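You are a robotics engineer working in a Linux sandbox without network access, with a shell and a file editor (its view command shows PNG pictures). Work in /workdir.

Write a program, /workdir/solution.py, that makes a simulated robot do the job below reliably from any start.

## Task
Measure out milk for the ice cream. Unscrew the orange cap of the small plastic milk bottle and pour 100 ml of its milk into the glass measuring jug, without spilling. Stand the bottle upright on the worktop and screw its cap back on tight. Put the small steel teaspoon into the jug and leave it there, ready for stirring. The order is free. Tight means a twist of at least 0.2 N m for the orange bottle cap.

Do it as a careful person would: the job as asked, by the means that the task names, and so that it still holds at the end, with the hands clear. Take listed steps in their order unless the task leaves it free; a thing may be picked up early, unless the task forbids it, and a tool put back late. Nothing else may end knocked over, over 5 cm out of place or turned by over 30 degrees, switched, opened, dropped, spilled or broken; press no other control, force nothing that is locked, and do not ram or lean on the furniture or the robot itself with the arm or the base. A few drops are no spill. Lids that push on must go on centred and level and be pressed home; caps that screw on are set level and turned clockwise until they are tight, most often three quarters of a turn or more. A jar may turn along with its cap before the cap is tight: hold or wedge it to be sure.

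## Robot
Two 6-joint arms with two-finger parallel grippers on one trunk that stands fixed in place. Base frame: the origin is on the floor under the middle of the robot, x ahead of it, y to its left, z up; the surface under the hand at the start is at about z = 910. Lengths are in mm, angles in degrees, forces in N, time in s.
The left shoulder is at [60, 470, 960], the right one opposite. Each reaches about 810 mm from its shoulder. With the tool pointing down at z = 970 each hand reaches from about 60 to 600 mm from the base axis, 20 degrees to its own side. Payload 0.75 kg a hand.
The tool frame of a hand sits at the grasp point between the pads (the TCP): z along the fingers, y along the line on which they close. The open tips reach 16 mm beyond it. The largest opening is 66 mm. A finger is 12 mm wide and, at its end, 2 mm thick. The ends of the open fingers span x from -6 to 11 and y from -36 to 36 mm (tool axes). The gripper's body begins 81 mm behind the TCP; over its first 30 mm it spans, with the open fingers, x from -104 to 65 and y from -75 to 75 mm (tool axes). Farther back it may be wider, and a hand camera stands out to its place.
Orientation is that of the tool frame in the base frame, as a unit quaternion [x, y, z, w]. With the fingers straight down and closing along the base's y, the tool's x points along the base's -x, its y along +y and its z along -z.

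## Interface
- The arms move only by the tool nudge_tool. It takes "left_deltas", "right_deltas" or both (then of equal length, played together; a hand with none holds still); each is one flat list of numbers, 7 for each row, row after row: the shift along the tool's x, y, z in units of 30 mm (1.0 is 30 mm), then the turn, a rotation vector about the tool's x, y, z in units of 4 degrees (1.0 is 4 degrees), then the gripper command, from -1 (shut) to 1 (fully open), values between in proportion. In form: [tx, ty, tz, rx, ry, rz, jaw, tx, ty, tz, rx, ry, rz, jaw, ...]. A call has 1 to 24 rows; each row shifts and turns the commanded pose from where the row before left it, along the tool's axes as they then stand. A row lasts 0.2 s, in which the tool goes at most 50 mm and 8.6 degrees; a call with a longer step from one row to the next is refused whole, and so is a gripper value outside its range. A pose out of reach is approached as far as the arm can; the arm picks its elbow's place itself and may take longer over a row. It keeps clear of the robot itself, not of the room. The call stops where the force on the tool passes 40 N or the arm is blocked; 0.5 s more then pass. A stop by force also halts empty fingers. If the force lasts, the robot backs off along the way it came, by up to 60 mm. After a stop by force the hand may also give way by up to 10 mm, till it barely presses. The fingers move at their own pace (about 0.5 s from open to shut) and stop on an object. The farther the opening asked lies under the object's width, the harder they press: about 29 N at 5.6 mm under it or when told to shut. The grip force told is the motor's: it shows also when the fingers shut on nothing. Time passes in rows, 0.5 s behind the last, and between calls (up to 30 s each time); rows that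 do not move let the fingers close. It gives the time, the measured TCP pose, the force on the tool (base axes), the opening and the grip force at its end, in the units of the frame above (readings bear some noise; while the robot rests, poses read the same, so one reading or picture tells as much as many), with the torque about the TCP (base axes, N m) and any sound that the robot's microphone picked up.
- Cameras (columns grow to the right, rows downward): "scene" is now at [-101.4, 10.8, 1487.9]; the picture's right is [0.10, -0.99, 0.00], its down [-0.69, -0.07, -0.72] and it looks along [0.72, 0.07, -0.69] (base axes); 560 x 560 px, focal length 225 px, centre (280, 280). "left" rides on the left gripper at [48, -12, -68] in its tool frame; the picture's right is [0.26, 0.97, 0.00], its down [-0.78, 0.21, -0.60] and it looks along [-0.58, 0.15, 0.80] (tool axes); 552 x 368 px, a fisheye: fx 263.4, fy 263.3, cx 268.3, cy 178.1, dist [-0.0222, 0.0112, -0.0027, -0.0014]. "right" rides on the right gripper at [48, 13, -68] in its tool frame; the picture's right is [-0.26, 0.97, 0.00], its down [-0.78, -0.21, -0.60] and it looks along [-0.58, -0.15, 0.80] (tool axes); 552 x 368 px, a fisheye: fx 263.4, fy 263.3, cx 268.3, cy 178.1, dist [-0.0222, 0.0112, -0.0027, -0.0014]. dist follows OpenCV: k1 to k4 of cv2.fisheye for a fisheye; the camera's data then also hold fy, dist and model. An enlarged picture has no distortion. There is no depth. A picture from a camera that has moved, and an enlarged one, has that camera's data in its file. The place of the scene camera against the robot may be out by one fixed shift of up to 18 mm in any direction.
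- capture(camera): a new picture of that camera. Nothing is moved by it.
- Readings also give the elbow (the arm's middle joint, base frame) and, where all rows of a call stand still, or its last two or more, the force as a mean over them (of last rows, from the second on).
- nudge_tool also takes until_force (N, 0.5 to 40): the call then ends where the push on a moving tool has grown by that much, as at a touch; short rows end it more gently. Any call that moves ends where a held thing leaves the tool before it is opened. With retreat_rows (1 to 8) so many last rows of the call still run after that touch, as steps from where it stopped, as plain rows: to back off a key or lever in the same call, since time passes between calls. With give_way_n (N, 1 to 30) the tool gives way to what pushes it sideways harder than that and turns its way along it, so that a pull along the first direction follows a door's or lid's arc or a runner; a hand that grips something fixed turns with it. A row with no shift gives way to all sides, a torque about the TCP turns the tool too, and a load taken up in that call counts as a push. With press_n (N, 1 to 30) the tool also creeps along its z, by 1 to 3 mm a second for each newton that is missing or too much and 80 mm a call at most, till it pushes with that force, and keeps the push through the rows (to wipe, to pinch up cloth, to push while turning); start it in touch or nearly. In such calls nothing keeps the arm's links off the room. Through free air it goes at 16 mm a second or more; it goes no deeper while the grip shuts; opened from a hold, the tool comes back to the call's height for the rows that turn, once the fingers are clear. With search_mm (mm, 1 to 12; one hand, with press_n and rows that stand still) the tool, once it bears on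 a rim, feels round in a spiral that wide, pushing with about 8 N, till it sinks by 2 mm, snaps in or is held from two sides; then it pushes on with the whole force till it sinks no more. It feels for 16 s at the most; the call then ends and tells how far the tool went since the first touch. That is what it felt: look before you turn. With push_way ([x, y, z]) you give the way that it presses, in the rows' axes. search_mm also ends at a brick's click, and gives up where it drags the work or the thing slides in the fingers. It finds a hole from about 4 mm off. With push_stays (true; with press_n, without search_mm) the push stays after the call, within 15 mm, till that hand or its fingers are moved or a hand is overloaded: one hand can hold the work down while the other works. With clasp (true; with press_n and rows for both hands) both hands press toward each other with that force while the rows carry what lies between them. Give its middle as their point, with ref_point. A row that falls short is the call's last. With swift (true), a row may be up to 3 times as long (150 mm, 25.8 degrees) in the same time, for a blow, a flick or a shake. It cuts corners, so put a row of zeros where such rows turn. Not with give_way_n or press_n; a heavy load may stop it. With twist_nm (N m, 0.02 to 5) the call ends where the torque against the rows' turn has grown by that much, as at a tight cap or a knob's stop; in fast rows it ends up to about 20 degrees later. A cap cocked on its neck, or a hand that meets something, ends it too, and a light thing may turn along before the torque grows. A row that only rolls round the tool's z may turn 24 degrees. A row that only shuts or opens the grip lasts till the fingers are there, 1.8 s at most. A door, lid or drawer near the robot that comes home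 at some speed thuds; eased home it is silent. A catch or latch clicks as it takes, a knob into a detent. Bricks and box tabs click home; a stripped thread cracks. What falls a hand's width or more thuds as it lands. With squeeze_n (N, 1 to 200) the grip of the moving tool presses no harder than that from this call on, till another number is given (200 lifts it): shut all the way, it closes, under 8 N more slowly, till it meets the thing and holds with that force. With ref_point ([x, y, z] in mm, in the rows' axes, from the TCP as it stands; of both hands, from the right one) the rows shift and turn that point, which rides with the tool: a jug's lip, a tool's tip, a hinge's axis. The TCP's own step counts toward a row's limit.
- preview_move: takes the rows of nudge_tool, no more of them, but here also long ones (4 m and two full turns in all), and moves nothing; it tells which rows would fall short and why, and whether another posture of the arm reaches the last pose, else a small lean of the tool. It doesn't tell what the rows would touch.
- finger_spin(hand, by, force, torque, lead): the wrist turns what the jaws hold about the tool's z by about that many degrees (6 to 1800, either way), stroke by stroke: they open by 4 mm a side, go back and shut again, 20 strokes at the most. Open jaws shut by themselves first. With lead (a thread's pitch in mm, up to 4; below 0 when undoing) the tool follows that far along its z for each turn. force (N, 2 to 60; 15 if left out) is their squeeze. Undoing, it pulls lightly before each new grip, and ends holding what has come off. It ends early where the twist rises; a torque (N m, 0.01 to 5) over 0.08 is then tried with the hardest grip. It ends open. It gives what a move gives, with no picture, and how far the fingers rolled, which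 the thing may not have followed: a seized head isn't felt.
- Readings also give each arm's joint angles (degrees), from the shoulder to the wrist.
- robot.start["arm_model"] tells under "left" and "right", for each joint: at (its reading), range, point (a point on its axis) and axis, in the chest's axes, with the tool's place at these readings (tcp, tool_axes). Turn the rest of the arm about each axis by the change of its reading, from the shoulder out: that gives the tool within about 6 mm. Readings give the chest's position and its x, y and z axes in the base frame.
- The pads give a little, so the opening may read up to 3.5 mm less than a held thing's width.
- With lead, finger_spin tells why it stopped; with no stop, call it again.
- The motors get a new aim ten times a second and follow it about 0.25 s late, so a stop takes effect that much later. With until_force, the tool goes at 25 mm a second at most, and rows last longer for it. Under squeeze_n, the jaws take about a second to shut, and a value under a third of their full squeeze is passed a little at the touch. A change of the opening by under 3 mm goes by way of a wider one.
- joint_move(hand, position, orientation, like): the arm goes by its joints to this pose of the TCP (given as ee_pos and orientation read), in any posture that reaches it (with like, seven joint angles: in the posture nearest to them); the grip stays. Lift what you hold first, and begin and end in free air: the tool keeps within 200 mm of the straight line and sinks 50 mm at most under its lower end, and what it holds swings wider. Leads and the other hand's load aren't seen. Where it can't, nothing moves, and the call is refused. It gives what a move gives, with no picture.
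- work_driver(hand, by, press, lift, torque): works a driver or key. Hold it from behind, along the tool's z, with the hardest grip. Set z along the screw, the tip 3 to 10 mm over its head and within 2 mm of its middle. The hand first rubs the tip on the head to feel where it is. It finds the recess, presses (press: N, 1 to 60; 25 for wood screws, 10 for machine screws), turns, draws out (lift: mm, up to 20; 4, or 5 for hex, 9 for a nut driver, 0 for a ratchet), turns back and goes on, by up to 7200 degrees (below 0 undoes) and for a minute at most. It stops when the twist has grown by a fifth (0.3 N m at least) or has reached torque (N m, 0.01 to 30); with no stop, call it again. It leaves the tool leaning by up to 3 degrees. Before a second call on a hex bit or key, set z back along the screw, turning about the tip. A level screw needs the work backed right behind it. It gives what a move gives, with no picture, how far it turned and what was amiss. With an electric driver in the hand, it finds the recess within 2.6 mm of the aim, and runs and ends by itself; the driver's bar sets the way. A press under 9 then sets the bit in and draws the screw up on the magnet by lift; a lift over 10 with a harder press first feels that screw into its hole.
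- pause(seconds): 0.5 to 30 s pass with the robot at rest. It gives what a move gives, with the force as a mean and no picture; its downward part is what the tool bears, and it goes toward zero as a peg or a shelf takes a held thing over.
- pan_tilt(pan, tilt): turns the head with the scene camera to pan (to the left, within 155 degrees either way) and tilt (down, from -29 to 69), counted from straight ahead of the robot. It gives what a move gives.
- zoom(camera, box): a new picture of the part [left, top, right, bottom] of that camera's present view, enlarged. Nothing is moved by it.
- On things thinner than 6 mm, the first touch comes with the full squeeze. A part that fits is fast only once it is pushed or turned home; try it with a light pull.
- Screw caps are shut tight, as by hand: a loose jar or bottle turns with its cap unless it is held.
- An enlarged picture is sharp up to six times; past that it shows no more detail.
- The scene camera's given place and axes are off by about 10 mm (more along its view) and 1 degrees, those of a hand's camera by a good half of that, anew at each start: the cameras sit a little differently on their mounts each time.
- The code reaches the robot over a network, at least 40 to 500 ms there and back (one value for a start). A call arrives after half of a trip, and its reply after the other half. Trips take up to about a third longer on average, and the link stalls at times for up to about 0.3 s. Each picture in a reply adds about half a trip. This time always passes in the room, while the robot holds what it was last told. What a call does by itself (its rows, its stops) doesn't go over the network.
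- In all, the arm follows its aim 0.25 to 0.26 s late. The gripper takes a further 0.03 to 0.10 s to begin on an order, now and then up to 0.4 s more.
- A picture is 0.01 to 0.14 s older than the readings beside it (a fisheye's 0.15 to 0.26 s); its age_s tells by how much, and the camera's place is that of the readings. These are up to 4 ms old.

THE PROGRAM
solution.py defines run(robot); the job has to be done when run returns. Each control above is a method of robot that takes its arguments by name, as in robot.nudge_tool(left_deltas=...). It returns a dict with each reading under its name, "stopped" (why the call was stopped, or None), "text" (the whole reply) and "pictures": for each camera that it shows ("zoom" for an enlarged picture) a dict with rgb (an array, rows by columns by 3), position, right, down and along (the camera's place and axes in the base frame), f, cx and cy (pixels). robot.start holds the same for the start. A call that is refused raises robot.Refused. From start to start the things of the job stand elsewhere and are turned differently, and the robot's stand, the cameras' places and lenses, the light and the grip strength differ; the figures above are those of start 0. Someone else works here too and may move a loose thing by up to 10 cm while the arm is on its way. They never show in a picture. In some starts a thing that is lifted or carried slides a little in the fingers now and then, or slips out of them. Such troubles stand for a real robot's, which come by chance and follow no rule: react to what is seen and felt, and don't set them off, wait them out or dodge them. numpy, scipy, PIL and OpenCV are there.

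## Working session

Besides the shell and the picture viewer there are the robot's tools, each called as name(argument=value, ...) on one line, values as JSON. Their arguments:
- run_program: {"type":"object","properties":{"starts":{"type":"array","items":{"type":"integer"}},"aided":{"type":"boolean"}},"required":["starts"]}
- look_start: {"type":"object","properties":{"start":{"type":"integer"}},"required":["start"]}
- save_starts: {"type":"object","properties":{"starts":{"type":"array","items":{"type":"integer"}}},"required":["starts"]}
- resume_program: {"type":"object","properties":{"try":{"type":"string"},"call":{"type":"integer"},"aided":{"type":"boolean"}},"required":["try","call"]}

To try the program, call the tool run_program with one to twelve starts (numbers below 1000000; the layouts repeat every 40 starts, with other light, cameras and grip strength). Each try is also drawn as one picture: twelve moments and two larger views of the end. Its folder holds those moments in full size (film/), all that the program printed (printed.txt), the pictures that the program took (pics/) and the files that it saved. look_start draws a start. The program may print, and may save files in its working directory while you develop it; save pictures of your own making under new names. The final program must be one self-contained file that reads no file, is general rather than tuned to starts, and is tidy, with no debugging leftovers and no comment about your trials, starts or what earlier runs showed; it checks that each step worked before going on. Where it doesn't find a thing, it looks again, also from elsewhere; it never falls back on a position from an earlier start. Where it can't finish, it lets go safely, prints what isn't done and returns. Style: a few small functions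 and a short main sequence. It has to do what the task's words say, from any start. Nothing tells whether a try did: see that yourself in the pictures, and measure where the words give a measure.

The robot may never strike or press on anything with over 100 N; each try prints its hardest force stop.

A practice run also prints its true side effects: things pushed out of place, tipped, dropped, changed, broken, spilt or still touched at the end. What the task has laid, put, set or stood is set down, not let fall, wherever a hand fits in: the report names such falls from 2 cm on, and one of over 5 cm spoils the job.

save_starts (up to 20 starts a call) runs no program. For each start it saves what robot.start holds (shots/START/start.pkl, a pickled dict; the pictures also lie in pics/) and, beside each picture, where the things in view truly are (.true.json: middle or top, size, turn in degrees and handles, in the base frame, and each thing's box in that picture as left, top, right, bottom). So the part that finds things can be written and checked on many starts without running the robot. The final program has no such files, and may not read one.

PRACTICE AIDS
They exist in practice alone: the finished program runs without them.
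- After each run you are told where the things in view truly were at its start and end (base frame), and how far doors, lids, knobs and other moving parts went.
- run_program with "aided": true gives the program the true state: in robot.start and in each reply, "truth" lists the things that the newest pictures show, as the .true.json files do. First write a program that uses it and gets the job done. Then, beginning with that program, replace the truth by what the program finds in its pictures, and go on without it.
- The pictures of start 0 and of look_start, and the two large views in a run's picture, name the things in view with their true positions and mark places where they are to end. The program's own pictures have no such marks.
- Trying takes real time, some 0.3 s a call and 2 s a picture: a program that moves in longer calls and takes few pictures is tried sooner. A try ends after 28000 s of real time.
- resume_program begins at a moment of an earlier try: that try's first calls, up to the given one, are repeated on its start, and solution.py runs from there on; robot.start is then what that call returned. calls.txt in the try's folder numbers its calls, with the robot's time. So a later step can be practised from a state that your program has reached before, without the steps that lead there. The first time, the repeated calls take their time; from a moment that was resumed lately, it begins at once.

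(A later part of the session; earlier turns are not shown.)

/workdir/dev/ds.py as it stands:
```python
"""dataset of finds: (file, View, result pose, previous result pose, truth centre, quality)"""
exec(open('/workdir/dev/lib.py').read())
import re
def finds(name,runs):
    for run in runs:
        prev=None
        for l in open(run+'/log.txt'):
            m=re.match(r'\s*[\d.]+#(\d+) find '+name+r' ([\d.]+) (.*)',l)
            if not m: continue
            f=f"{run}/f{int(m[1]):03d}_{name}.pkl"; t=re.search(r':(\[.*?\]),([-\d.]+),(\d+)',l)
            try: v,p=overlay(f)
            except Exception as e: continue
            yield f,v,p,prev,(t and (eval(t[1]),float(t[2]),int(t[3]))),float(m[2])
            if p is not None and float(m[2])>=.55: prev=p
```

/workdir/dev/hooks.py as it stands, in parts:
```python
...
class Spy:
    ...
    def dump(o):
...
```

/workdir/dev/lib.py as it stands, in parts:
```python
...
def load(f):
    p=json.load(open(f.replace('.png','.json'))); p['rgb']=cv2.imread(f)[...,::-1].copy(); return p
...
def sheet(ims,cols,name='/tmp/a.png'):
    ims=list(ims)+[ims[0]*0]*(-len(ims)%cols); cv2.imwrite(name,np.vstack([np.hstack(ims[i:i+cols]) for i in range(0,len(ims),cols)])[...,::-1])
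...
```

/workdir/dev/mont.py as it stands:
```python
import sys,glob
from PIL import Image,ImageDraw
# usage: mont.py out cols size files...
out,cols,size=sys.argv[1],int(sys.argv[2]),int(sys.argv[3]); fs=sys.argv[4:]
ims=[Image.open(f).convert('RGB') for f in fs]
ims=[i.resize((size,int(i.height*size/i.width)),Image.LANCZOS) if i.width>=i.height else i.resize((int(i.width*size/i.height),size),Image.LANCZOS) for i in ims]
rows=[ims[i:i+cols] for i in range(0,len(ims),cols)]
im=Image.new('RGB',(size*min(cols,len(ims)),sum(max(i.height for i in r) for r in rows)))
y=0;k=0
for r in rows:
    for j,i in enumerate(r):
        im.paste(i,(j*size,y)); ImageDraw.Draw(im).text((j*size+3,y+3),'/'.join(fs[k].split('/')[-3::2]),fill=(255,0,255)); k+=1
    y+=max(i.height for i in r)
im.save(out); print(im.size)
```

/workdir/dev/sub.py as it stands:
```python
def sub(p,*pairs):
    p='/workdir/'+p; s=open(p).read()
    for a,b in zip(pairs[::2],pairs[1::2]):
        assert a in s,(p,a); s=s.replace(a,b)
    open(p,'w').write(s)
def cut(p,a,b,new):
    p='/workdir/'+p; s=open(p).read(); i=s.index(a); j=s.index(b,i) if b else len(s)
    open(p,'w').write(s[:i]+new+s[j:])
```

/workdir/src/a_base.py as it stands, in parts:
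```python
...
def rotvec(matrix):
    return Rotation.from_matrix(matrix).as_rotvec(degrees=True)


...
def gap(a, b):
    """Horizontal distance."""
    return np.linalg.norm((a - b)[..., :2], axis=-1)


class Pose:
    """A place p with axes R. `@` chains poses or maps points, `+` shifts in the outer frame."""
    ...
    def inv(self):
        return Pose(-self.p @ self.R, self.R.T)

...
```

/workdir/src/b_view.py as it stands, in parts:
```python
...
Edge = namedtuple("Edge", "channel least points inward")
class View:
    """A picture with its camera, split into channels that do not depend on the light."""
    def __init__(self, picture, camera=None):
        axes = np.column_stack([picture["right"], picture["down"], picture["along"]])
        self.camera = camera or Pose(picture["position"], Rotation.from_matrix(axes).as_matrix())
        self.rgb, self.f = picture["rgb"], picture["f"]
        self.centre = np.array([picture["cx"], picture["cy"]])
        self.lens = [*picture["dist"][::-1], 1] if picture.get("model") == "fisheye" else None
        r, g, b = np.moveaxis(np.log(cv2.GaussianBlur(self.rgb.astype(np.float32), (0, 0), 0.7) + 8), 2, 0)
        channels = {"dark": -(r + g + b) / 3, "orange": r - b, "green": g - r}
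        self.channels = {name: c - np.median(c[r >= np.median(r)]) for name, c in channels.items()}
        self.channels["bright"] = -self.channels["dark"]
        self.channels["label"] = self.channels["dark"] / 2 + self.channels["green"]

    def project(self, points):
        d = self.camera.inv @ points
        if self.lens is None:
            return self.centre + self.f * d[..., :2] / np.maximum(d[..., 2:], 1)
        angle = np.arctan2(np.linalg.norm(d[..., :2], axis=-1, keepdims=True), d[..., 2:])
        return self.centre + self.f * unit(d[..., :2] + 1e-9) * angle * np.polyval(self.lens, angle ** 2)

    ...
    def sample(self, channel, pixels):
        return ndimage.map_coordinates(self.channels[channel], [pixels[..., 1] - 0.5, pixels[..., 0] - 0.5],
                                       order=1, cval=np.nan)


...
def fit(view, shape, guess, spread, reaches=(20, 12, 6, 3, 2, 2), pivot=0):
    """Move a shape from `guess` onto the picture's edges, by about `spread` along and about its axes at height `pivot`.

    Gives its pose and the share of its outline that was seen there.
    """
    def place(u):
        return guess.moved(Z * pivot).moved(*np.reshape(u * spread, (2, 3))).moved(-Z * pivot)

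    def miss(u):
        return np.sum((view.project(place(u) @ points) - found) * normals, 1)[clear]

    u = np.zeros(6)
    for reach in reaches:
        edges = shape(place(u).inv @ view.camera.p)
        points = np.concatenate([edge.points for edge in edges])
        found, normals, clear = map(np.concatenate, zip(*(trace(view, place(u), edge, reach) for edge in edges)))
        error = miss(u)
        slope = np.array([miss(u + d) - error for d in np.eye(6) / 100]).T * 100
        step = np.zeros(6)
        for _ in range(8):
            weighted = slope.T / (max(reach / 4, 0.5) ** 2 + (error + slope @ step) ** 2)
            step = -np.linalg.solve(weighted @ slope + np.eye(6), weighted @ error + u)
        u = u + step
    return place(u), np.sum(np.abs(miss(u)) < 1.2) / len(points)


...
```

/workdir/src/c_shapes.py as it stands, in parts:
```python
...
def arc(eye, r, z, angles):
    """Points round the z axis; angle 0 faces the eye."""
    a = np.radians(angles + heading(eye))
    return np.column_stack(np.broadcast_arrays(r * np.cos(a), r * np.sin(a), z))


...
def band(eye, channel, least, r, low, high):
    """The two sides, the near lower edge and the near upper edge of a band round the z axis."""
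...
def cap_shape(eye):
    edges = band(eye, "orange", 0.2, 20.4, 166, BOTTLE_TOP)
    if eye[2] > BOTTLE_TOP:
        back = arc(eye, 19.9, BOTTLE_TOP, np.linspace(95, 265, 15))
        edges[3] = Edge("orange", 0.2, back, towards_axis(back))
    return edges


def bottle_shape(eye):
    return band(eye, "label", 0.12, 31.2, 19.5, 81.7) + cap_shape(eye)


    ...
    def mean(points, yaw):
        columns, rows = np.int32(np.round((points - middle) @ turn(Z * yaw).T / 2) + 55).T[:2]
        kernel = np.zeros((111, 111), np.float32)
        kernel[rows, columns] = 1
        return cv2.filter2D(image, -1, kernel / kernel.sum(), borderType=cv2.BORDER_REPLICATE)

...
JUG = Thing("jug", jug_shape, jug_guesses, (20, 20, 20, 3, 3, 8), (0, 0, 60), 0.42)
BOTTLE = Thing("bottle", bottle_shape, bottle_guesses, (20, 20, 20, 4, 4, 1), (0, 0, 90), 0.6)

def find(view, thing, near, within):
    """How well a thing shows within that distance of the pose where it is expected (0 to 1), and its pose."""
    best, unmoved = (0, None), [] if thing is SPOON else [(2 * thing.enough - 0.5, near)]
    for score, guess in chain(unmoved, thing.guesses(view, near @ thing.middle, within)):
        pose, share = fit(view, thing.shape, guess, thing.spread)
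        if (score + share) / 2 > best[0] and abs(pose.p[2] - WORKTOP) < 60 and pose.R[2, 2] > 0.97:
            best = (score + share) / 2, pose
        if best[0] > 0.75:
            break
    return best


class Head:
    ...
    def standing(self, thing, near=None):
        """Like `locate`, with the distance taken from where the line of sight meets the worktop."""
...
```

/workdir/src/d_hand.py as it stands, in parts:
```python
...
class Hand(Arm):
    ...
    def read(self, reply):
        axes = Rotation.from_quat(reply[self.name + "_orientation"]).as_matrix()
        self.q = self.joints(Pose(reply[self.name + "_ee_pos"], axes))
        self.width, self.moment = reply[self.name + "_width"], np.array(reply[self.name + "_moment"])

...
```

View /tmp/a.png

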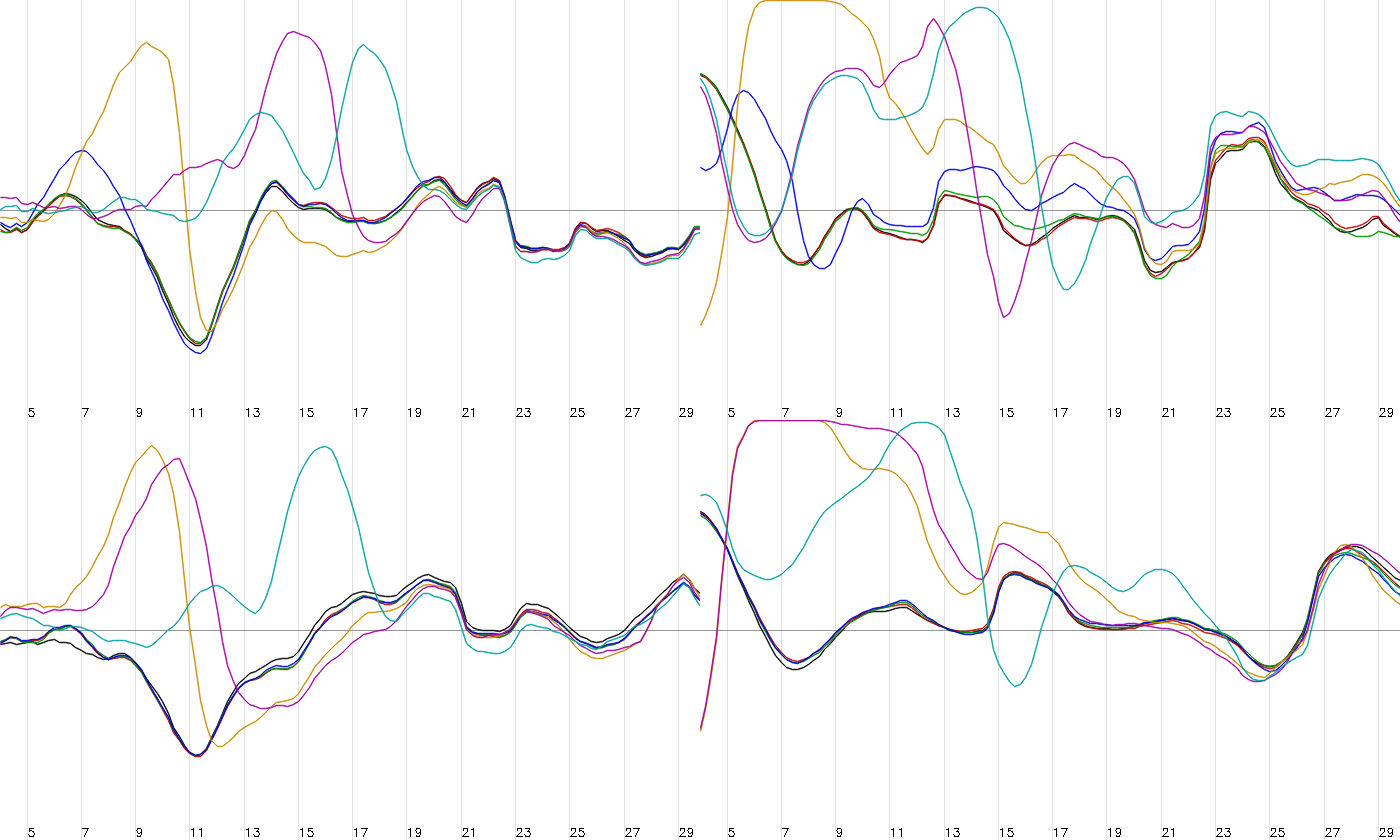

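```bash
cd /workdir && cat > /tmp/b.py <<'E'
exec(open('/workdir/dev/ds.py').read())
runs=sorted(glob.glob('runs/03[0147]_start*'))
D=[]
for f,v,p,prev,t,q in finds('bottle',runs):
    if v.lens is None or prev is None or p is None: continue
    d=gap(v.camera.p,prev.p)
    if v.camera.p[2]<1010 and d<260: D.append((f,v,p,prev,t,q))
pickle.dump([(f,{'rgb':v.rgb,'f':v.f,'centre':v.centre,'lens':v.lens},(v.camera.p,v.camera.R),(p.p,p.R),(prev.p,prev.R),t,q) for f,v,p,prev,t,q in D],open('/tmp/bo.pkl','wb'))
print(len(D))
bad=[d for d in D if d[5]<.66]
for f,v,p,prev,t,q in bad: print(f[5:],q,round(gap(v.camera.p,p.p)),p.p-prev.p,rotvec(p.R)[:2])
ims=[]
for f,v,p,prev,t,q in bad[:9]:
    im=v.rgb.copy()
    for e in bottle_shape(p.inv@v.camera.p):
        for u in v.project(p@e.points): cv2.circle(im,tuple(u.astype(int)),1,(255,0,255),-1)
    ims.append(im)
sheet(ims,3)
E
python3 /tmp/b.py
```

```text
101
031_start15/f164_bottle.pkl 0.63 112 [ 0.15 -1.24 -0.46] [-0.59  0.77]
034_start27/f112_bottle.pkl 0.65 112 [-0.2  -0.84 -0.6 ] [-0.38  1.16]
037_start14/f103_bottle.pkl 0.61 128 [-22.38  -6.13  -4.35] [-0.91 -2.56]
037_start14/f107_bottle.pkl 0.59 109 [-3.58  2.76 -1.69] [-0.01 -1.36]
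037_start14/f132_bottle.pkl 0.6 125 [-22.03  -0.76  -2.76] [-0.8  -2.23]
037_start14/f134_bottle.pkl 0.54 110 [1.37 2.39 2.47] [-0.25 -1.8 ]
037_start14/f159_bottle.pkl 0.61 127 [-17.44   0.12  -5.05] [-0.99 -2.42]
037_start14/f163_bottle.pkl 0.6 112 [ 0.58 -0.45  2.84] [-1.36 -2.03]
037_start33/f107_bottle.pkl 0.65 121 [-0.84  0.64 -0.27] [0.67 0.54]
037_start33/f111_bottle.pkl 0.56 101 [ 1.44  0.13 -0.26] [0.47 0.53]
037_start33/f136_bottle.pkl 0.58 138 [17.06 -6.03  5.1 ] [-0.56 -4.41]
037_start33/f160_bottle.pkl 0.59 138 [16.2  -5.22  6.57] [-0.7  -4.38]
037_start33/f181_bottle.pkl 0.62 180 [17.67 -6.95  6.26] [-1.84 -5.38]
```

View /tmp/a.png

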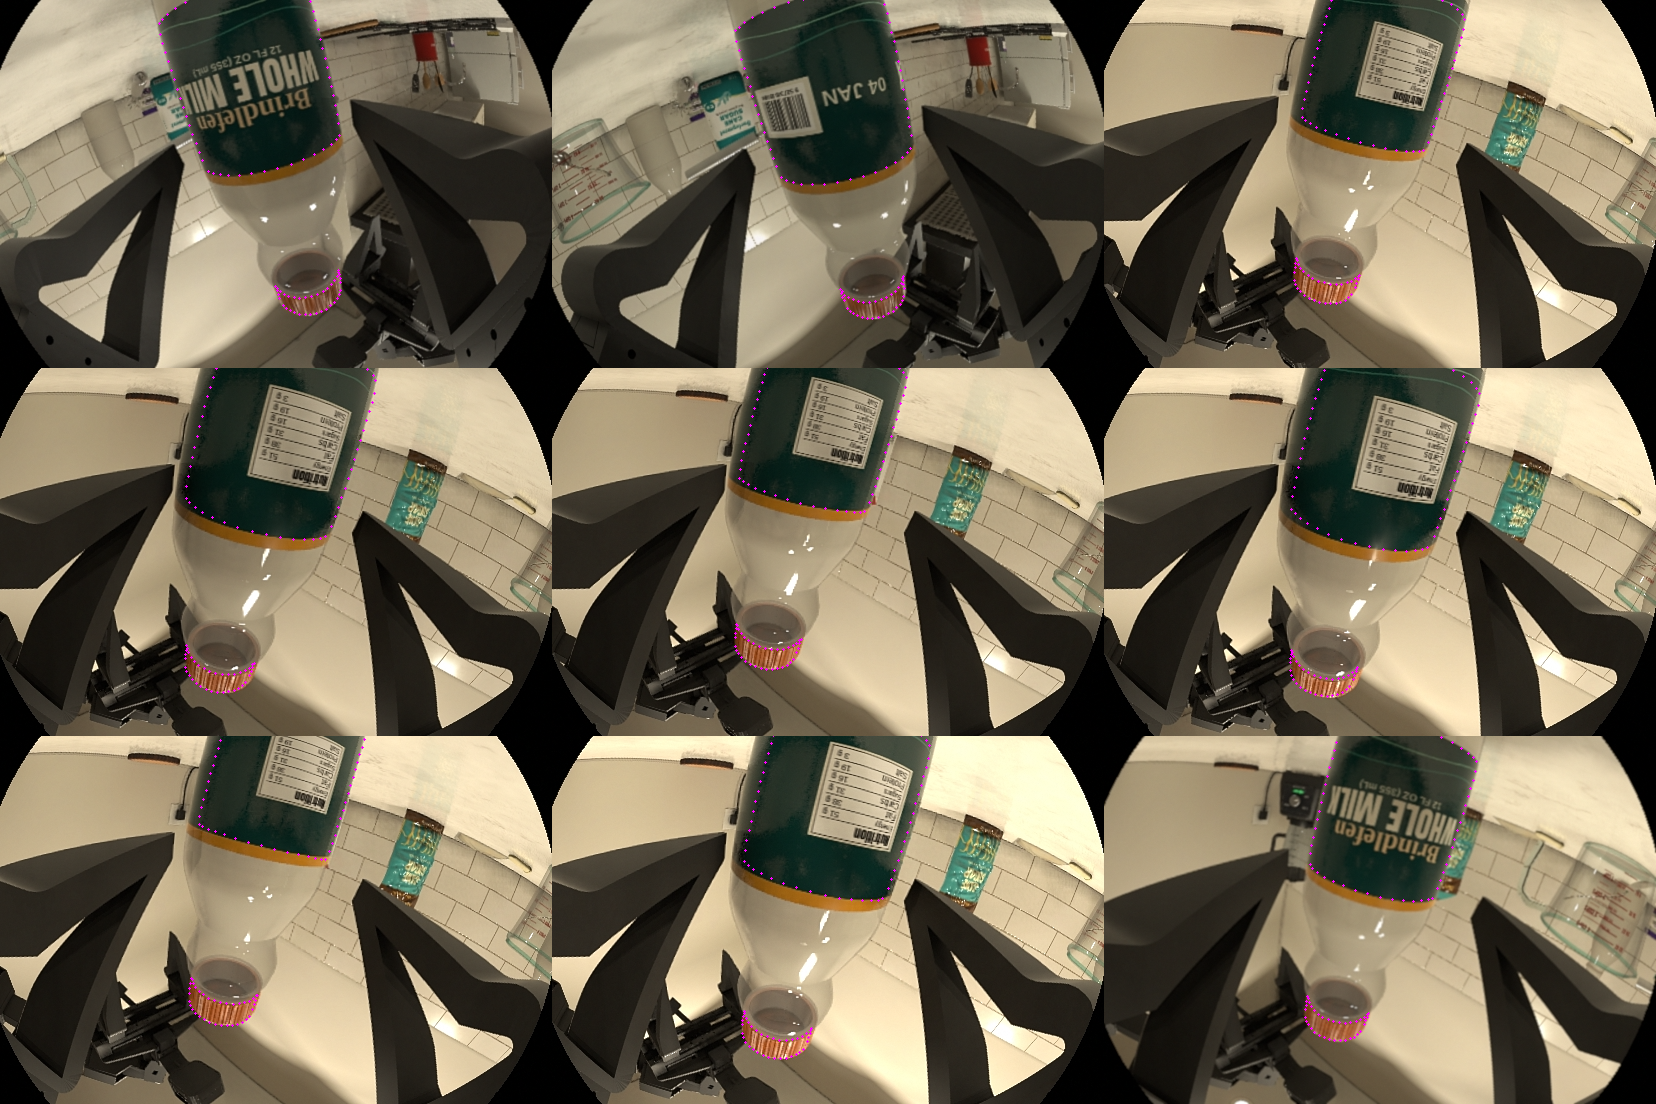

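```bash
cd /workdir && cat > /tmp/b2.py <<'E'
exec(open('/workdir/dev/lib.py').read())
D=pickle.load(open('/tmp/bo.pkl','rb'))
def mkview(d,cam):
    pic=dict(rgb=d['rgb'],f=d['f'],cx=d['centre'][0],cy=d['centre'][1],right=X,down=Y,along=Z)
    v=View(pic,Pose(*cam)); v.lens=d['lens']; return v
def shape2(eye):
    return bottle_shape(eye)+[Edge("orange", 0.12, arc(eye, 31.2, 86, np.linspace(-60, 60, 15)), -Z)]
res={}; ims=[]
for f,d,cam,p,prev,t,q in D:
    v=mkview(d,cam); p=Pose(*p); base=v.channels['label'].copy(); row=[]
    for name,sat,sh in (('now',None,bottle_shape),('t.7',.7,bottle_shape),('t.5',.5,bottle_shape),('t.7+',.7,shape2)):
        v.channels['label']=base if sat is None else np.tanh(base/sat)*sat
        g=standing((p@BOTTLE.middle))+[3,-3,0]
        r,s=fit(v,sh,g,BOTTLE.spread)
        U=np.concatenate([v.project(r@e.points) for e in sh(r.inv@v.camera.p)]); inside=np.isfinite(v.sample('dark',U)).mean()
        res.setdefault(name,[]).append((s,s/inside,np.linalg.norm(rotvec(r.R)[:2]))); row.append(f"{s/inside:.2f} {rotvec(r.R)[:2]}")
        if name=='t.7+' and q<.66 and '037' in f:
            im=v.rgb.copy()
            for u in U: cv2.circle(im,tuple(u.astype(int)),1,(255,0,255),-1)
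            ims.append(im[:,100:452])
    if q<.66: print(f[5:-11],*row,sep=' | ')
for k,a in res.items(): a=np.array(a); print(k,'share',np.percentile(a[:,0],[0,10,50]),'rel',np.percentile(a[:,1],[0,10,50]),'tilt',np.percentile(a[:,2],[50,90,100]))
sheet(ims,4)
E
python3 /tmp/b2.py
```

```text
031_start15/f164 | 0.30 [ 0.45 -4.01] | 0.57 [-0.68  0.9 ] | 0.57 [-0.72  1.  ] | 0.62 [-0.66  0.84]
034_start27/f112 | 0.67 [-0.35  1.22] | 0.63 [-0.54  0.94] | 0.68 [-0.51  1.28] | 0.70 [-0.35  1.27]
037_start14/f103 | 0.59 [-0.94 -2.55] | 0.86 [0.52 1.62] | 0.81 [0.57 1.66] | 0.85 [0.48 1.57]
037_start14/f107 | 0.54 [-0.05 -1.33] | 0.71 [0.57 1.9 ] | 0.68 [0.63 1.92] | 0.70 [0.53 1.86]
037_start14/f132 | 0.60 [-0.83 -2.21] | 0.78 [0.72 1.63] | 0.77 [0.77 1.7 ] | 0.77 [0.68 1.6 ]
037_start14/f134 | 0.55 [-0.52 -1.56] | 0.70 [0.32 1.95] | 0.69 [0.42 2.01] | 0.73 [0.3  1.94]
037_start14/f159 | 0.65 [-1.01 -2.41] | 0.88 [0.62 1.87] | 0.88 [0.66 1.92] | 0.82 [0.58 1.85]
037_start14/f163 | 0.61 [-1.35 -2.  ] | 0.64 [0.55 1.97] | 0.62 [0.65 2.08] | 0.67 [0.51 1.92]
037_start33/f107 | 0.49 [-0.67 -4.85] | 0.62 [0.84 0.74] | 0.59 [0.92 0.86] | 0.68 [0.81 0.69]
037_start33/f111 | 0.48 [0.47 0.53] | 0.49 [0.58 0.66] | 0.44 [0.64 0.75] | 0.54 [0.55 0.63]
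037_start33/f136 | 0.46 [-0.57 -4.42] | 0.64 [0.63 0.73] | 0.60 [0.69 0.84] | 0.67 [0.6  0.63]
037_start33/f160 | 0.48 [-0.67 -4.4 ] | 0.56 [0.57 0.66] | 0.56 [0.65 0.77] | 0.64 [0.53 0.59]
037_start33/f181 | 0.53 [-1.86 -5.39] | 0.78 [0.56 0.81] | 0.76 [0.69 0.99] | 0.81 [0.49 0.71]
now share [0.3  0.51 0.81] rel [0.3  0.6  0.84] tilt [0.67 4.03 6.22]
t.7 share [0.44 0.63 0.81] rel [0.49 0.7  0.85] tilt [1.12 1.95 5.73]
t.5 share [0.39 0.62 0.8 ] rel [0.44 0.69 0.83] tilt [1.42 2.11 5.69]
t.7+ share [0.49 0.65 0.83] rel [0.54 0.73 0.86] tilt [0.97 1.74 5.73]
```

View /tmp/a.png

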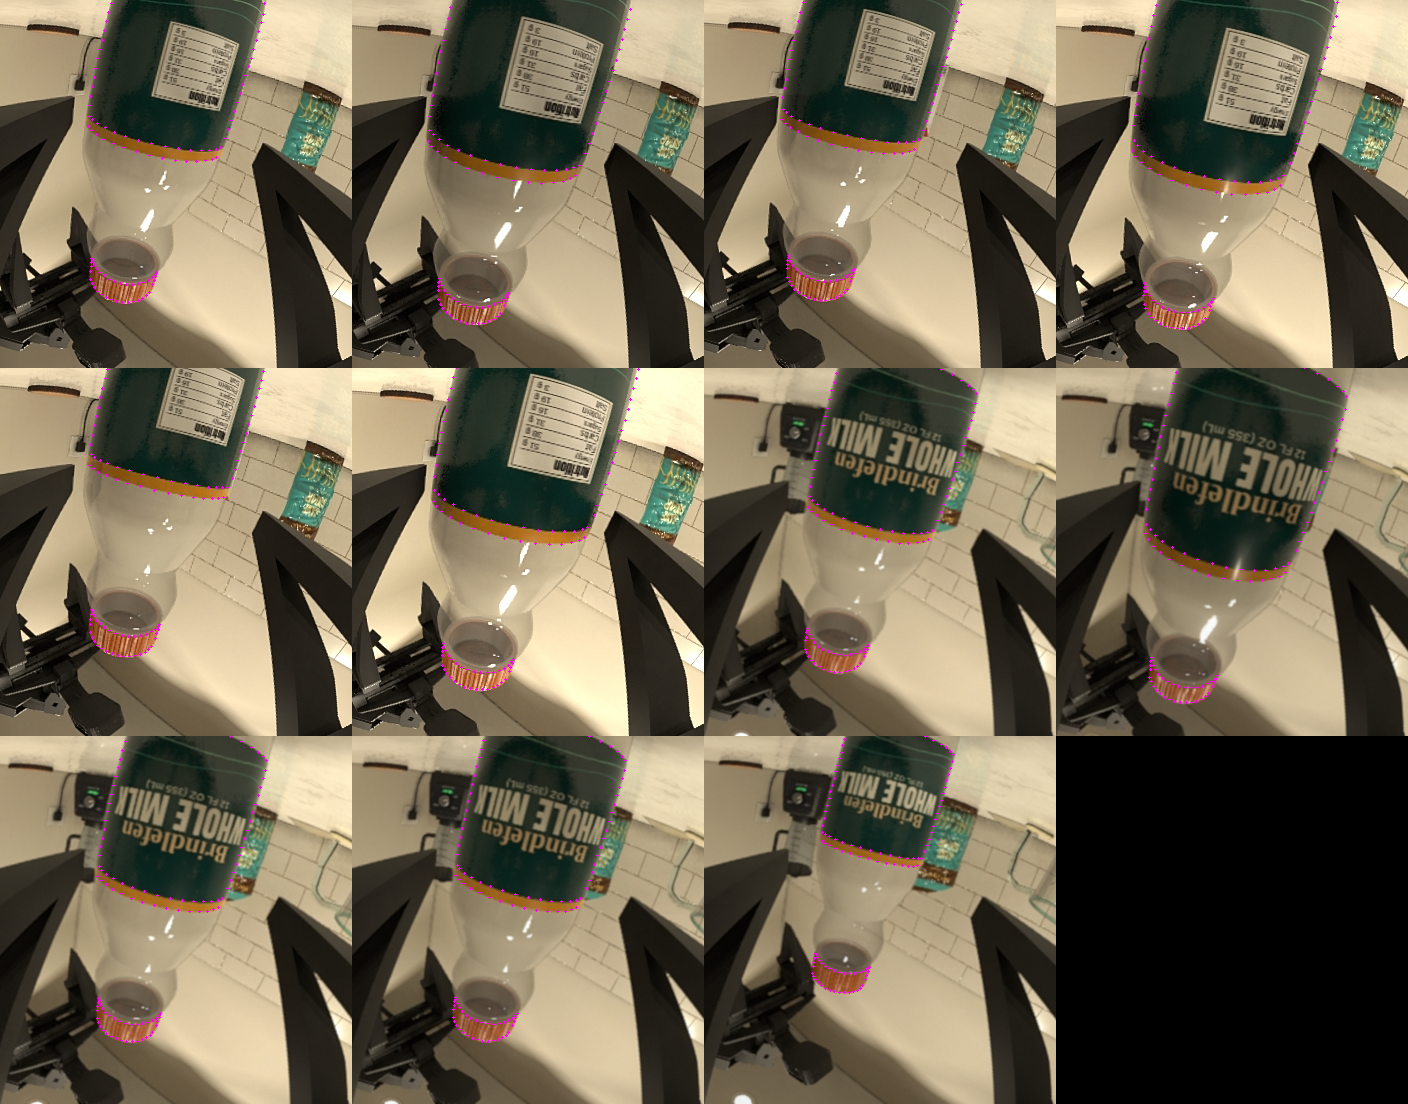

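```bash
cd /workdir && cat > /tmp/e.py <<'E'
exec(open('/workdir/dev/sub.py').read())
sub('src/b_view.py','''self.channels["label"] = self.channels["dark"] / 2 + self.channels["green"]''','''self.channels["label"] = 0.7 * np.tanh((self.channels["dark"] / 2 + self.channels["green"]) / 0.7)''',
'''    return place(u), np.sum(np.abs(miss(u)) < 1.2) / len(points)''','''    shown = np.isfinite(view.sample("dark", view.project(place(u) @ points))).sum()
    return place(u), np.sum(np.abs(miss(u)) < 1.2) / max(shown, 0.8 * len(points))''')
sub('src/c_shapes.py','''    return band(eye, "label", 0.12, 31.2, 19.5, 81.7) + cap_shape(eye)''','''    ring = Edge("orange", 0.12, arc(eye, 31.2, 86, np.linspace(-60, 60, 15)), -Z)
    return band(eye, "label", 0.12, 31.2, 19.5, 81.7) + [ring] + cap_shape(eye)''',
'(0, 0, 90), 0.6)','(0, 0, 90), 0.57)','2 * thing.enough - 0.5','2 * thing.enough - 0.44')
E
python3 /tmp/e.py; grep -h "find teaspoon" runs/037_start*/log.txt | cut -c1-150; grep -n "Trying\|Failed" runs/037_start1/printed.txt; sed -n 1,60p runs/037_start1/log.txt | cut -c1-170 | grep -v slack | head -70
```

```text
   4.0#17 find teaspoon 0.38 [519.6 527.  910.3] r[ -0.1  -0.  -68.7] aspoon:[406.0, 71.0, 917.0],154.0,0
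   4.0#18 find teaspoon 0.74 [466.4  29.  915.4] r[ -0.2   0.2 153.9] aspoon:[406.0, 71.0, 917.0],154.0,0
  34.8#24 find teaspoon 0.81 [465.8  44.2 911.1] r[ -0.    0.1 153.2] aspoon:[406.0, 71.0, 917.0],154.0,0
  38.2#26 find teaspoon 0.84 [465.3  44.5 909.7] r[  0.3   0.1 153.4] aspoon:[406.0, 71.0, 917.0],154.0,0
  70.6#48 find teaspoon 0.74 [457.8  60.  936.1] r[ -0.1  -0.3 170. ] aspoon:[411.0, 88.0, 917.0],170.0,18
  88.3#54 find teaspoon 0.79 [487.5  81.6 909.2] r[  0.3   0.2 172.1] aspoon:[411.0, 88.0, 917.0],170.0,18
  91.9#56 find teaspoon 0.74 [486.3  77.7 898.4] r[  0.2  -0.  170.4] aspoon:[411.0, 88.0, 917.0],170.0,18
 134.3#82 find teaspoon 0.71 [365.   -1.2 890.9] r[-0.1  0.1 19.3] aspoon:[415.0, 32.0, 917.0],20.0,18
 144.0#85 find teaspoon 0.71 [353.9  13.4 902.7] r[ 0.  -0.  18.9] aspoon:[415.0, 32.0, 917.0],20.0,18
 147.5#87 find teaspoon 0.47 [386.6  23.3 893.1] r[ 0.  -0.3 20.4] aspoon:[415.0, 32.0, 917.0],20.0,18
 156.8#92 find teaspoon 0.72 [364.8  -1.4 891.4] r[-0.1  0.1 19.5] aspoon:[415.0, 32.0, 917.0],20.0,18
 167.1#95 find teaspoon 0.72 [348.8  12.7 912.9] r[ 0.2 -0.  18.1] aspoon:[415.0, 32.0, 917.0],20.0,18
 170.6#97 find teaspoon 0.49 [385.   21.4 892.3] r[ 0.1 -0.2 20.6] aspoon:[415.0, 32.0, 917.0],20.0,18
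 180.0#102 find teaspoon 0.72 [364.9  -1.4 891.4] r[-0.1  0.1 19.5] aspoon:[415.0, 32.0, 917.0],20.0,18
 190.1#105 find teaspoon 0.73 [348.5  12.  911.9] r[ 0.2  0.  18. ] aspoon:[415.0, 32.0, 917.0],20.0,18
 193.7#107 find teaspoon 0.55 [387.5  31.1 891.8] r[ 0.2 -0.2 16.9] aspoon:[415.0, 32.0, 917.0],20.0,18
 197.0#109 find teaspoon 0.55 [361.6  19.3 902. ] r[ 0.  -0.3 18.5] aspoon:[415.0, 32.0, 917.0],20.0,18
   1.4#16 find teaspoon 0.79 [355.2   7.1 906.4] r[ 0.1  0.2 90.6] aspoon:[350.0, 84.0, 917.0],91.0,0
  23.3#22 find teaspoon 0.76 [358.5  23.4 911.7] r[ 0.2 -0.2 91.3] aspoon:[350.0, 84.0, 917.0],91.0,0
  26.5#24 find teaspoon 0.7 [358.6  23.1 910.9] r[ 0.3 -0.3 91. ] aspoon:[350.0, 84.0, 917.0],91.0,0
   1.4#16 find teaspoon 0.38 [516.1 532.5 910.4] r[ -0.   -0.  -67.2] aspoon:[336.0, -18.0, 917.0],-115.0,0
   1.4#17 find teaspoon 0.68 [371.8  42.2 894.7] r[  -0.1    0.4 -111.3] aspoon:[336.0, -18.0, 917.0],-115.0,0
   1.4#18 find teaspoon 0.38 [809.2 -40.1 899.6] r[  0.1   0.  164.5] aspoon:[336.0, -18.0, 917.0],-115.0,0
   1.4#19 find teaspoon 0.39 [805.8 -45.5 903.3] r[ -0.2   0.1 162.5] aspoon:[336.0, -18.0, 917.0],-115.0,0
  27.5#25 find teaspoon 0.65 [353.1   3.1 886.4] r[   0.1    0.1 -116.7] aspoon:[336.0, -18.0, 917.0],-115.0,0
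  31.1#27 find teaspoon 0.68 [360.8  29.7 907.3] r[  -0.7   -0.4 -116.8] aspoon:[336.0, -18.0, 917.0],-115.0,0
  33.8#29 find teaspoon 0.73 [362.2  31.2 909.9] r[  -0.4   -0.  -116.2] aspoon:[336.0, -18.0, 917.0],-115.0,0
1:Trying again, as the teaspoon was not in the fingers.
2:Trying again, as the hand did not see the teaspoon.
3:Trying again, as the hand did not see the teaspoon.
10:    raise Failed("the hand did not see the teaspoon")
11:<run_path>.Failed: the hand did not see the teaspoon
   2.7#1 r p=[ 300.4 -470.4 1160. ] dp=[ 0.4 -0.4  0. ] dR=[0.5 0.  0. ] q=[  0 -19  91   0 109   0] F=[11.3, -0.2, 10.5] M=[-0.08, 0.33, -0.01] w=66.1
   4.0#6 find jug 0.78 [586.9 -83.9 900.4] r[ -0.6  -0.1 -93.3] ng jug:[589.0, -43.0, 968.0],-93.0,0
   4.0#9 find jug 0.76 [590.  -79.2 910.1] r[ -0.    0.  -93.4] ng jug:[589.0, -43.0, 968.0],-93.0,0
   4.0#12 find bottle 0.66 [ 548.4 -374.5  901.7] r[0.6 1.  0.1] bottle:[538.0, -357.0, 1000.0],29.0,0
   4.0#13 find jug 0.77 [590.1 -79.1 910.1] r[  0.    0.  -93.3] ng jug:[589.0, -43.0, 968.0],-93.0,0
   4.0#14 find bottle 0.66 [ 548.6 -374.7  901.5] r[0.6 1.  0.2] bottle:[538.0, -357.0, 1000.0],29.0,0
   4.0#17 find teaspoon 0.38 [519.6 527.  910.3] r[ -0.1  -0.  -68.7] aspoon:[406.0, 71.0, 917.0],154.0,0
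   4.0#18 find teaspoon 0.74 [466.4  29.  915.4] r[ -0.2   0.2 153.9] aspoon:[406.0, 71.0, 917.0],154.0,0
  25.1#19 r p=[ 433.6 -191.  1162.2] dp=[-3.6  0.9  2.2] dR=[-0.  -0.3  0.5] q=[37  3 72  0 75  0] F=[-10.7, -10.3, -10.9] M=[-0.21, 0.23, -0.06] w=66.1
  25.1#20 find jug 0.68 [593.1 -75.8 905.4] r[ -1.3  -1.6 -93.4] ng jug:[589.0, -43.0, 968.0],-93.0,0
  25.1#21 find jug 0.77 [590.1 -79.2 910. ] r[ -0.    0.  -93.3] ng jug:[589.0, -43.0, 968.0],-93.0,0
  32.6#22 r p=[ 381.   -30.5 1146. ] dp=[ 0.8  1.8 -4.6] dR=[-0.5  0.1 -0.2] q=[ 56  27  38  -6  91 -98] F=[-13.5, -21.4, -16.7] M=[0.22, -0.17, 0.03] w=66.1
  34.8#23 r p=[ 413.4   19.4 1016.9] dp=[-1.5  1.2 -0.6] dR=[-0.2 -0.1 -0.2] q=[ 56  35  50  -6  71 -96] F=[4.0, 4.3, 5.8] M=[-0.23, 0.2, 0.06] w=66.1
  34.8#24 find teaspoon 0.81 [465.8  44.2 911.1] r[ -0.    0.1 153.2] aspoon:[406.0, 71.0, 917.0],154.0,0
  38.2#25 r p=[422.7  39.4 966.9] dp=[-0.7  1.5  0. ] dR=[0.  0.2 0.1] q=[  53   42   47    3   68 -102] F=[-17.0, -21.6, -4.4] M=[-0.31, 0.13, 0.02] w=66.1
  38.2#26 find teaspoon 0.84 [465.3  44.5 909.7] r[  0.3   0.1 153.4] aspoon:[406.0, 71.0, 917.0],154.0,0
  41.8#27 r p=[423.7  58.3 938.3] dp=[ 0.7 -0.1 -0.3] dR=[ 0.   0.1 -0.1] q=[  54   47   43    3   67 -100] F=[-16.7, -24.3, -3.0] M=[-0.14, 0.19, 0.02] w=25.8
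  42.8#28 r p=[424.   58.7 933.6] dp=[ 0.9  0.3 -0. ] dR=[ 0.  -0.  -0.2] q=[  54   47   43    3   66 -100] F=[4.0, 4.4, 6.3] M=[-0.21, 0.21, 0.04] w=25.8
  43.8#29 r p=[424.1  59.2 931.8] dp=[1.  0.8 3.2] dR=[ 0.1 -0.2 -0.2] q=[  54   47   44    3   66 -100] F=[10.8, 12.8, 15.9] M=[-0.46, 0.38, 0.03] w=26.3
  44.8#30 r p=[424.   59.  931.8] dp=[0.9 0.7 8.2] dR=[ 0.4 -0.5 -0.3] q=[  54   47   45    3   65 -100] F=[8.9, 11.6, 16.7] M=[-0.49, 0.36, 0.04] w=26.3
  45.9#31 r touch True [0.7 0.5 7.3]
  47.5#32 r p=[424.3  59.  926.2] dp=[ 0.3  0.  -0.7] dR=[-0.3 -0.1  0.1] q=[  54   47   45    2   64 -100] F=[-1.4, -3.6, 6.0] M=[-0.21, 0.24, 0.03] w=0.0
  48.9#33 r grip -1 0.0
  50.5#34 r p=[423.   57.9 972.8] dp=[-0.3  0.4  6.7] dR=[ 0.2 -0.2  0.3] q=[  54   47   37    2   72 -100] F=[0.4, -1.4, -7.7] M=[0.24, -0.11, 0.02] w=0.0
  52.1#35 r p=[421.4  59.7 933.2] dp=[-1.6  1.3 -5.4] dR=[-0.1  0.3  0.3] q=[  54   47   43    3   66 -101] F=[-0.4, -1.5, 3.6] M=[-0.07, 0.11, 0.01] w=0.0
  53.1#36 r p=[421.7  59.7 930.5] dp=[-1.4  1.3 -3.1] dR=[-0.1  0.3  0.2] q=[  54   48   44    3   66 -101] F=[3.5, 4.5, 5.6] M=[-0.25, 0.24, 0.03] w=0.0
  54.1#37 r p=[421.7  59.8 925.9] dp=[-1.4  1.4 -2.7] dR=[-0.1  0.2  0.1] q=[  55   48   44    3   65 -101] F=[9.9, 12.8, 13.2] M=[-0.31, 0.26, 0.03] w=0.0
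  55.1#38 r p=[421.7  59.9 925.9] dp=[-1.4  1.5  2.3] dR=[0.2 0.1 0.1] q=[  54   47   45    3   65 -101] F=[9.5, 13.0, 15.6] M=[-0.38, 0.16, 0.03] w=0.0
  56.1#39 r p=[421.8  59.7 925.8] dp=[-1.3  1.4  7.2] dR=[ 0.6 -0.2  0. ] q=[  55   47   46    3   63 -101] F=[9.0, 10.1, 17.5] M=[-0.35, 0.18, 0.0] w=0.0
  57.2#40 r touch True [-1.4  1.4  1.2]
  59.2#41 r grip -0.2 25.3
  60.9#42 r p=[413.   42.7 968.7] dp=[-1.9  0.7  3. ] dR=[0.4 0.1 0.1] q=[  54   41   49    3   67 -101] F=[16.0, 23.4, 2.8] M=[0.3, -0.11, 0.0] w=26.0
  63.7#43 r p=[ 367.1  -25.2 1143.8] dp=[ 1.   0.1 -3.7] dR=[-0.5  0.3  0.1] q=[ 54  27  37   3  93 -99] F=[-0.3, -1.0, -8.5] M=[0.21, -0.11, 0.02] w=65.7
  70.6#45 r p=[ 301.3 -469.9 1155. ] dp=[ 1.3  0.1 -5. ] dR=[ 0.8 -0.3  0.3] q=[ -1 -20  92   0 108  -1] F=[11.7, 0.9, 8.7] M=[0.03, -0.34, 0.04] w=65.7
  70.6#46 find jug 0.76 [590.1 -79.2 910. ] r[  0.   -0.  -93.3] ng jug:[589.0, -43.0, 968.0],-93.0,0
  70.6#47 find bottle 0.66 [ 548.6 -374.5  901.6] r[0.6 1.  0.2] bottle:[538.0, -357.0, 1000.0],29.0,0
  70.6#48 find teaspoon 0.74 [457.8  60.  936.1] r[ -0.1  -0.3 170. ] aspoon:[411.0, 88.0, 917.0],170.0,18
  78.6#49 l p=[ 448.3   65.3 1156.5] dp=[-0.3 -2.2 -1.3] dR=[ 0.5 -0.1 -0.2] q=[46 28 36  0 87  0] F=[-16.9, 18.1, -16.1] M=[0.0, 0.01, -0.06] w=66.0
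  78.6#50 find jug 0.61 [583.3 -53.  897.6] r[ -1.8   2.8 -90.1] ng jug:[589.0, -43.0, 968.0],-93.0,0
  78.6#51 find jug 0.77 [590.1 -79.2 910. ] r[  0.    0.  -93.3] ng jug:[589.0, -43.0, 968.0],-93.0,0
  86.0#52 l p=[ 409.5  150.2 1152. ] dp=[ 2.7 -0.5  5. ] dR=[-0.3 -1.3  0.2] q=[  45   26   36   -4  112 -147] F=[6.8, -6.2, 0.1] M=[-0.32, -0.21, -0.07] w=66.0
  88.3#53 l p=[ 462.9   95.1 1029.5] dp=[-0.2 -0.1  2.1] dR=[-0.3  0.   0. ] q=[  44   39   38   -3   98 -146] F=[-20.9, 18.8, -8.9] M=[0.36, 0.22, 0.03] w=66.0
  88.3#54 find teaspoon 0.79 [487.5  81.6 909.2] r[  0.3   0.2 172.1] aspoon:[411.0, 88.0, 917.0],170.0,18
  91.9#55 l p=[457.8  88.  973.8] dp=[1.4 1.9 2.9] dR=[-0.4 -0.4  0.2] q=[  46   37   52   -3   86 -141] F=[20.5, -20.5, 5.6] M=[0.18, 0.37, -0.01] w=66.0
  91.9#56 find teaspoon 0.74 [486.3  77.7 898.4] r[  0.2  -0.  170.4] aspoon:[411.0, 88.0, 917.0],170.0,18
  95.6#57 l p=[453.2  84.5 947.3] dp=[0.7 1.1 7.4] dR=[-0.3 -0.4  0.4] q=[  46   37   58   -4   80 -142] F=[13.3, -14.5, 3.6] M=[0.31, 0.29, 0.05] w=25.7
  96.6#58 l p=[453.   84.4 941.7] dp=[0.4 1.  6.9] dR=[-0.5 -0.4  0.2] q=[  46   37   59   -4   79 -142] F=[13.8, -14.1, 3.9] M=[0.27, 0.29, 0.03] w=25.7
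  97.7#59 l p=[452.8  84.1 931. ] dp=[0.3 0.6 1.2] dR=[-0.  -0.3 -0. ] q=[  46   37   60   -4   78 -142] F=[1.3, -1.9, 5.0] M=[0.36, 0.16, 0.03] w=25.7
  98.7#60 l p=[453.   83.9 930.8] dp=[0.5 0.4 5.9] dR=[-0.2 -0.5  0.1] q=[  46   37   60   -4   78 -142] F=[9.6, -9.2, 16.8] M=[0.51, 0.33, 0.02] w=26.3
  99.7#61 l p=[453.   83.8 930.8] dp=[ 0.5  0.3 10.9] dR=[-0.5 -0.6  0.2] q=[  46   37   60   -4   77 -141] F=[6.0, -7.7, 19.3] M=[0.52, 0.41, 0.06] w=26.7
 100.7#62 l touch True [0.4 0.5 4.9]
 102.0#63 l p=[453.2  84.  930.7] dp=[ 0.2  0.3 -0.1] dR=[-0.  -0.2 -0. ] q=[  46   37   61   -4   77 -141] F=[2.2, -2.2, 7.3] M=[0.26, 0.42, 0.05] w=7.1
 103.4#64 l grip -1 7.1
 105.0#65 l p=[452.7  85.  962.9] dp=[-0.6  1.  -7.7] dR=[ 0.8  0.5 -0.3] q=[  46   37   55   -4   84 -142] F=[-0.4, 0.2, -7.8] M=[-0.21, -0.33, -0.01] w=7.0
 107.7#66 l p=[ 399.8  137.7 1146.7] dp=[-0.2 -2.  -0.9] dR=[-0.   0.   0.1] q=[  46   26   37   -4  111 -144] F=[3.8, -3.5, -4.3] M=[-0.33, -0.2, -0.06] w=7.0
 115.6#68 l p=[ 318.2  113.  1143.6] dp=[-2.3  0.6  0.7] dR=[ 0.2  0.2 -0.4] q=[ 51  26  38  10 121  75] F=[-15.7, 20.0, -18.0] M=[-0.3, -0.32, 0.11] w=7.0
 118.4#69 l p=[387.4  28.2 961.1] dp=[-1.  -1.9  5.5] dR=[-0.5 -0.4 -0.3] q=[ 51  47  37   9 100  72] F=[-19.2, 22.1, -6.7] M=[0.24, 0.3, -0.03] w=7.0
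 119.7#70 l p=[391.1  24.2 943.3] dp=[ 0.2 -2.7  3.4] dR=[-0.6 -0.5  0. ] q=[51 48 38  9 97 72] F=[4.0, -5.5, 5.8] M=[0.25, 0.34, -0.08] w=7.0
```

```bash
cd /workdir && python3 dev/mont.py /tmp/a.png 2 800 runs/037_start1/f0{26,56,85,87}_teaspoon.jpg
```

```text
(1600, 1066)
```

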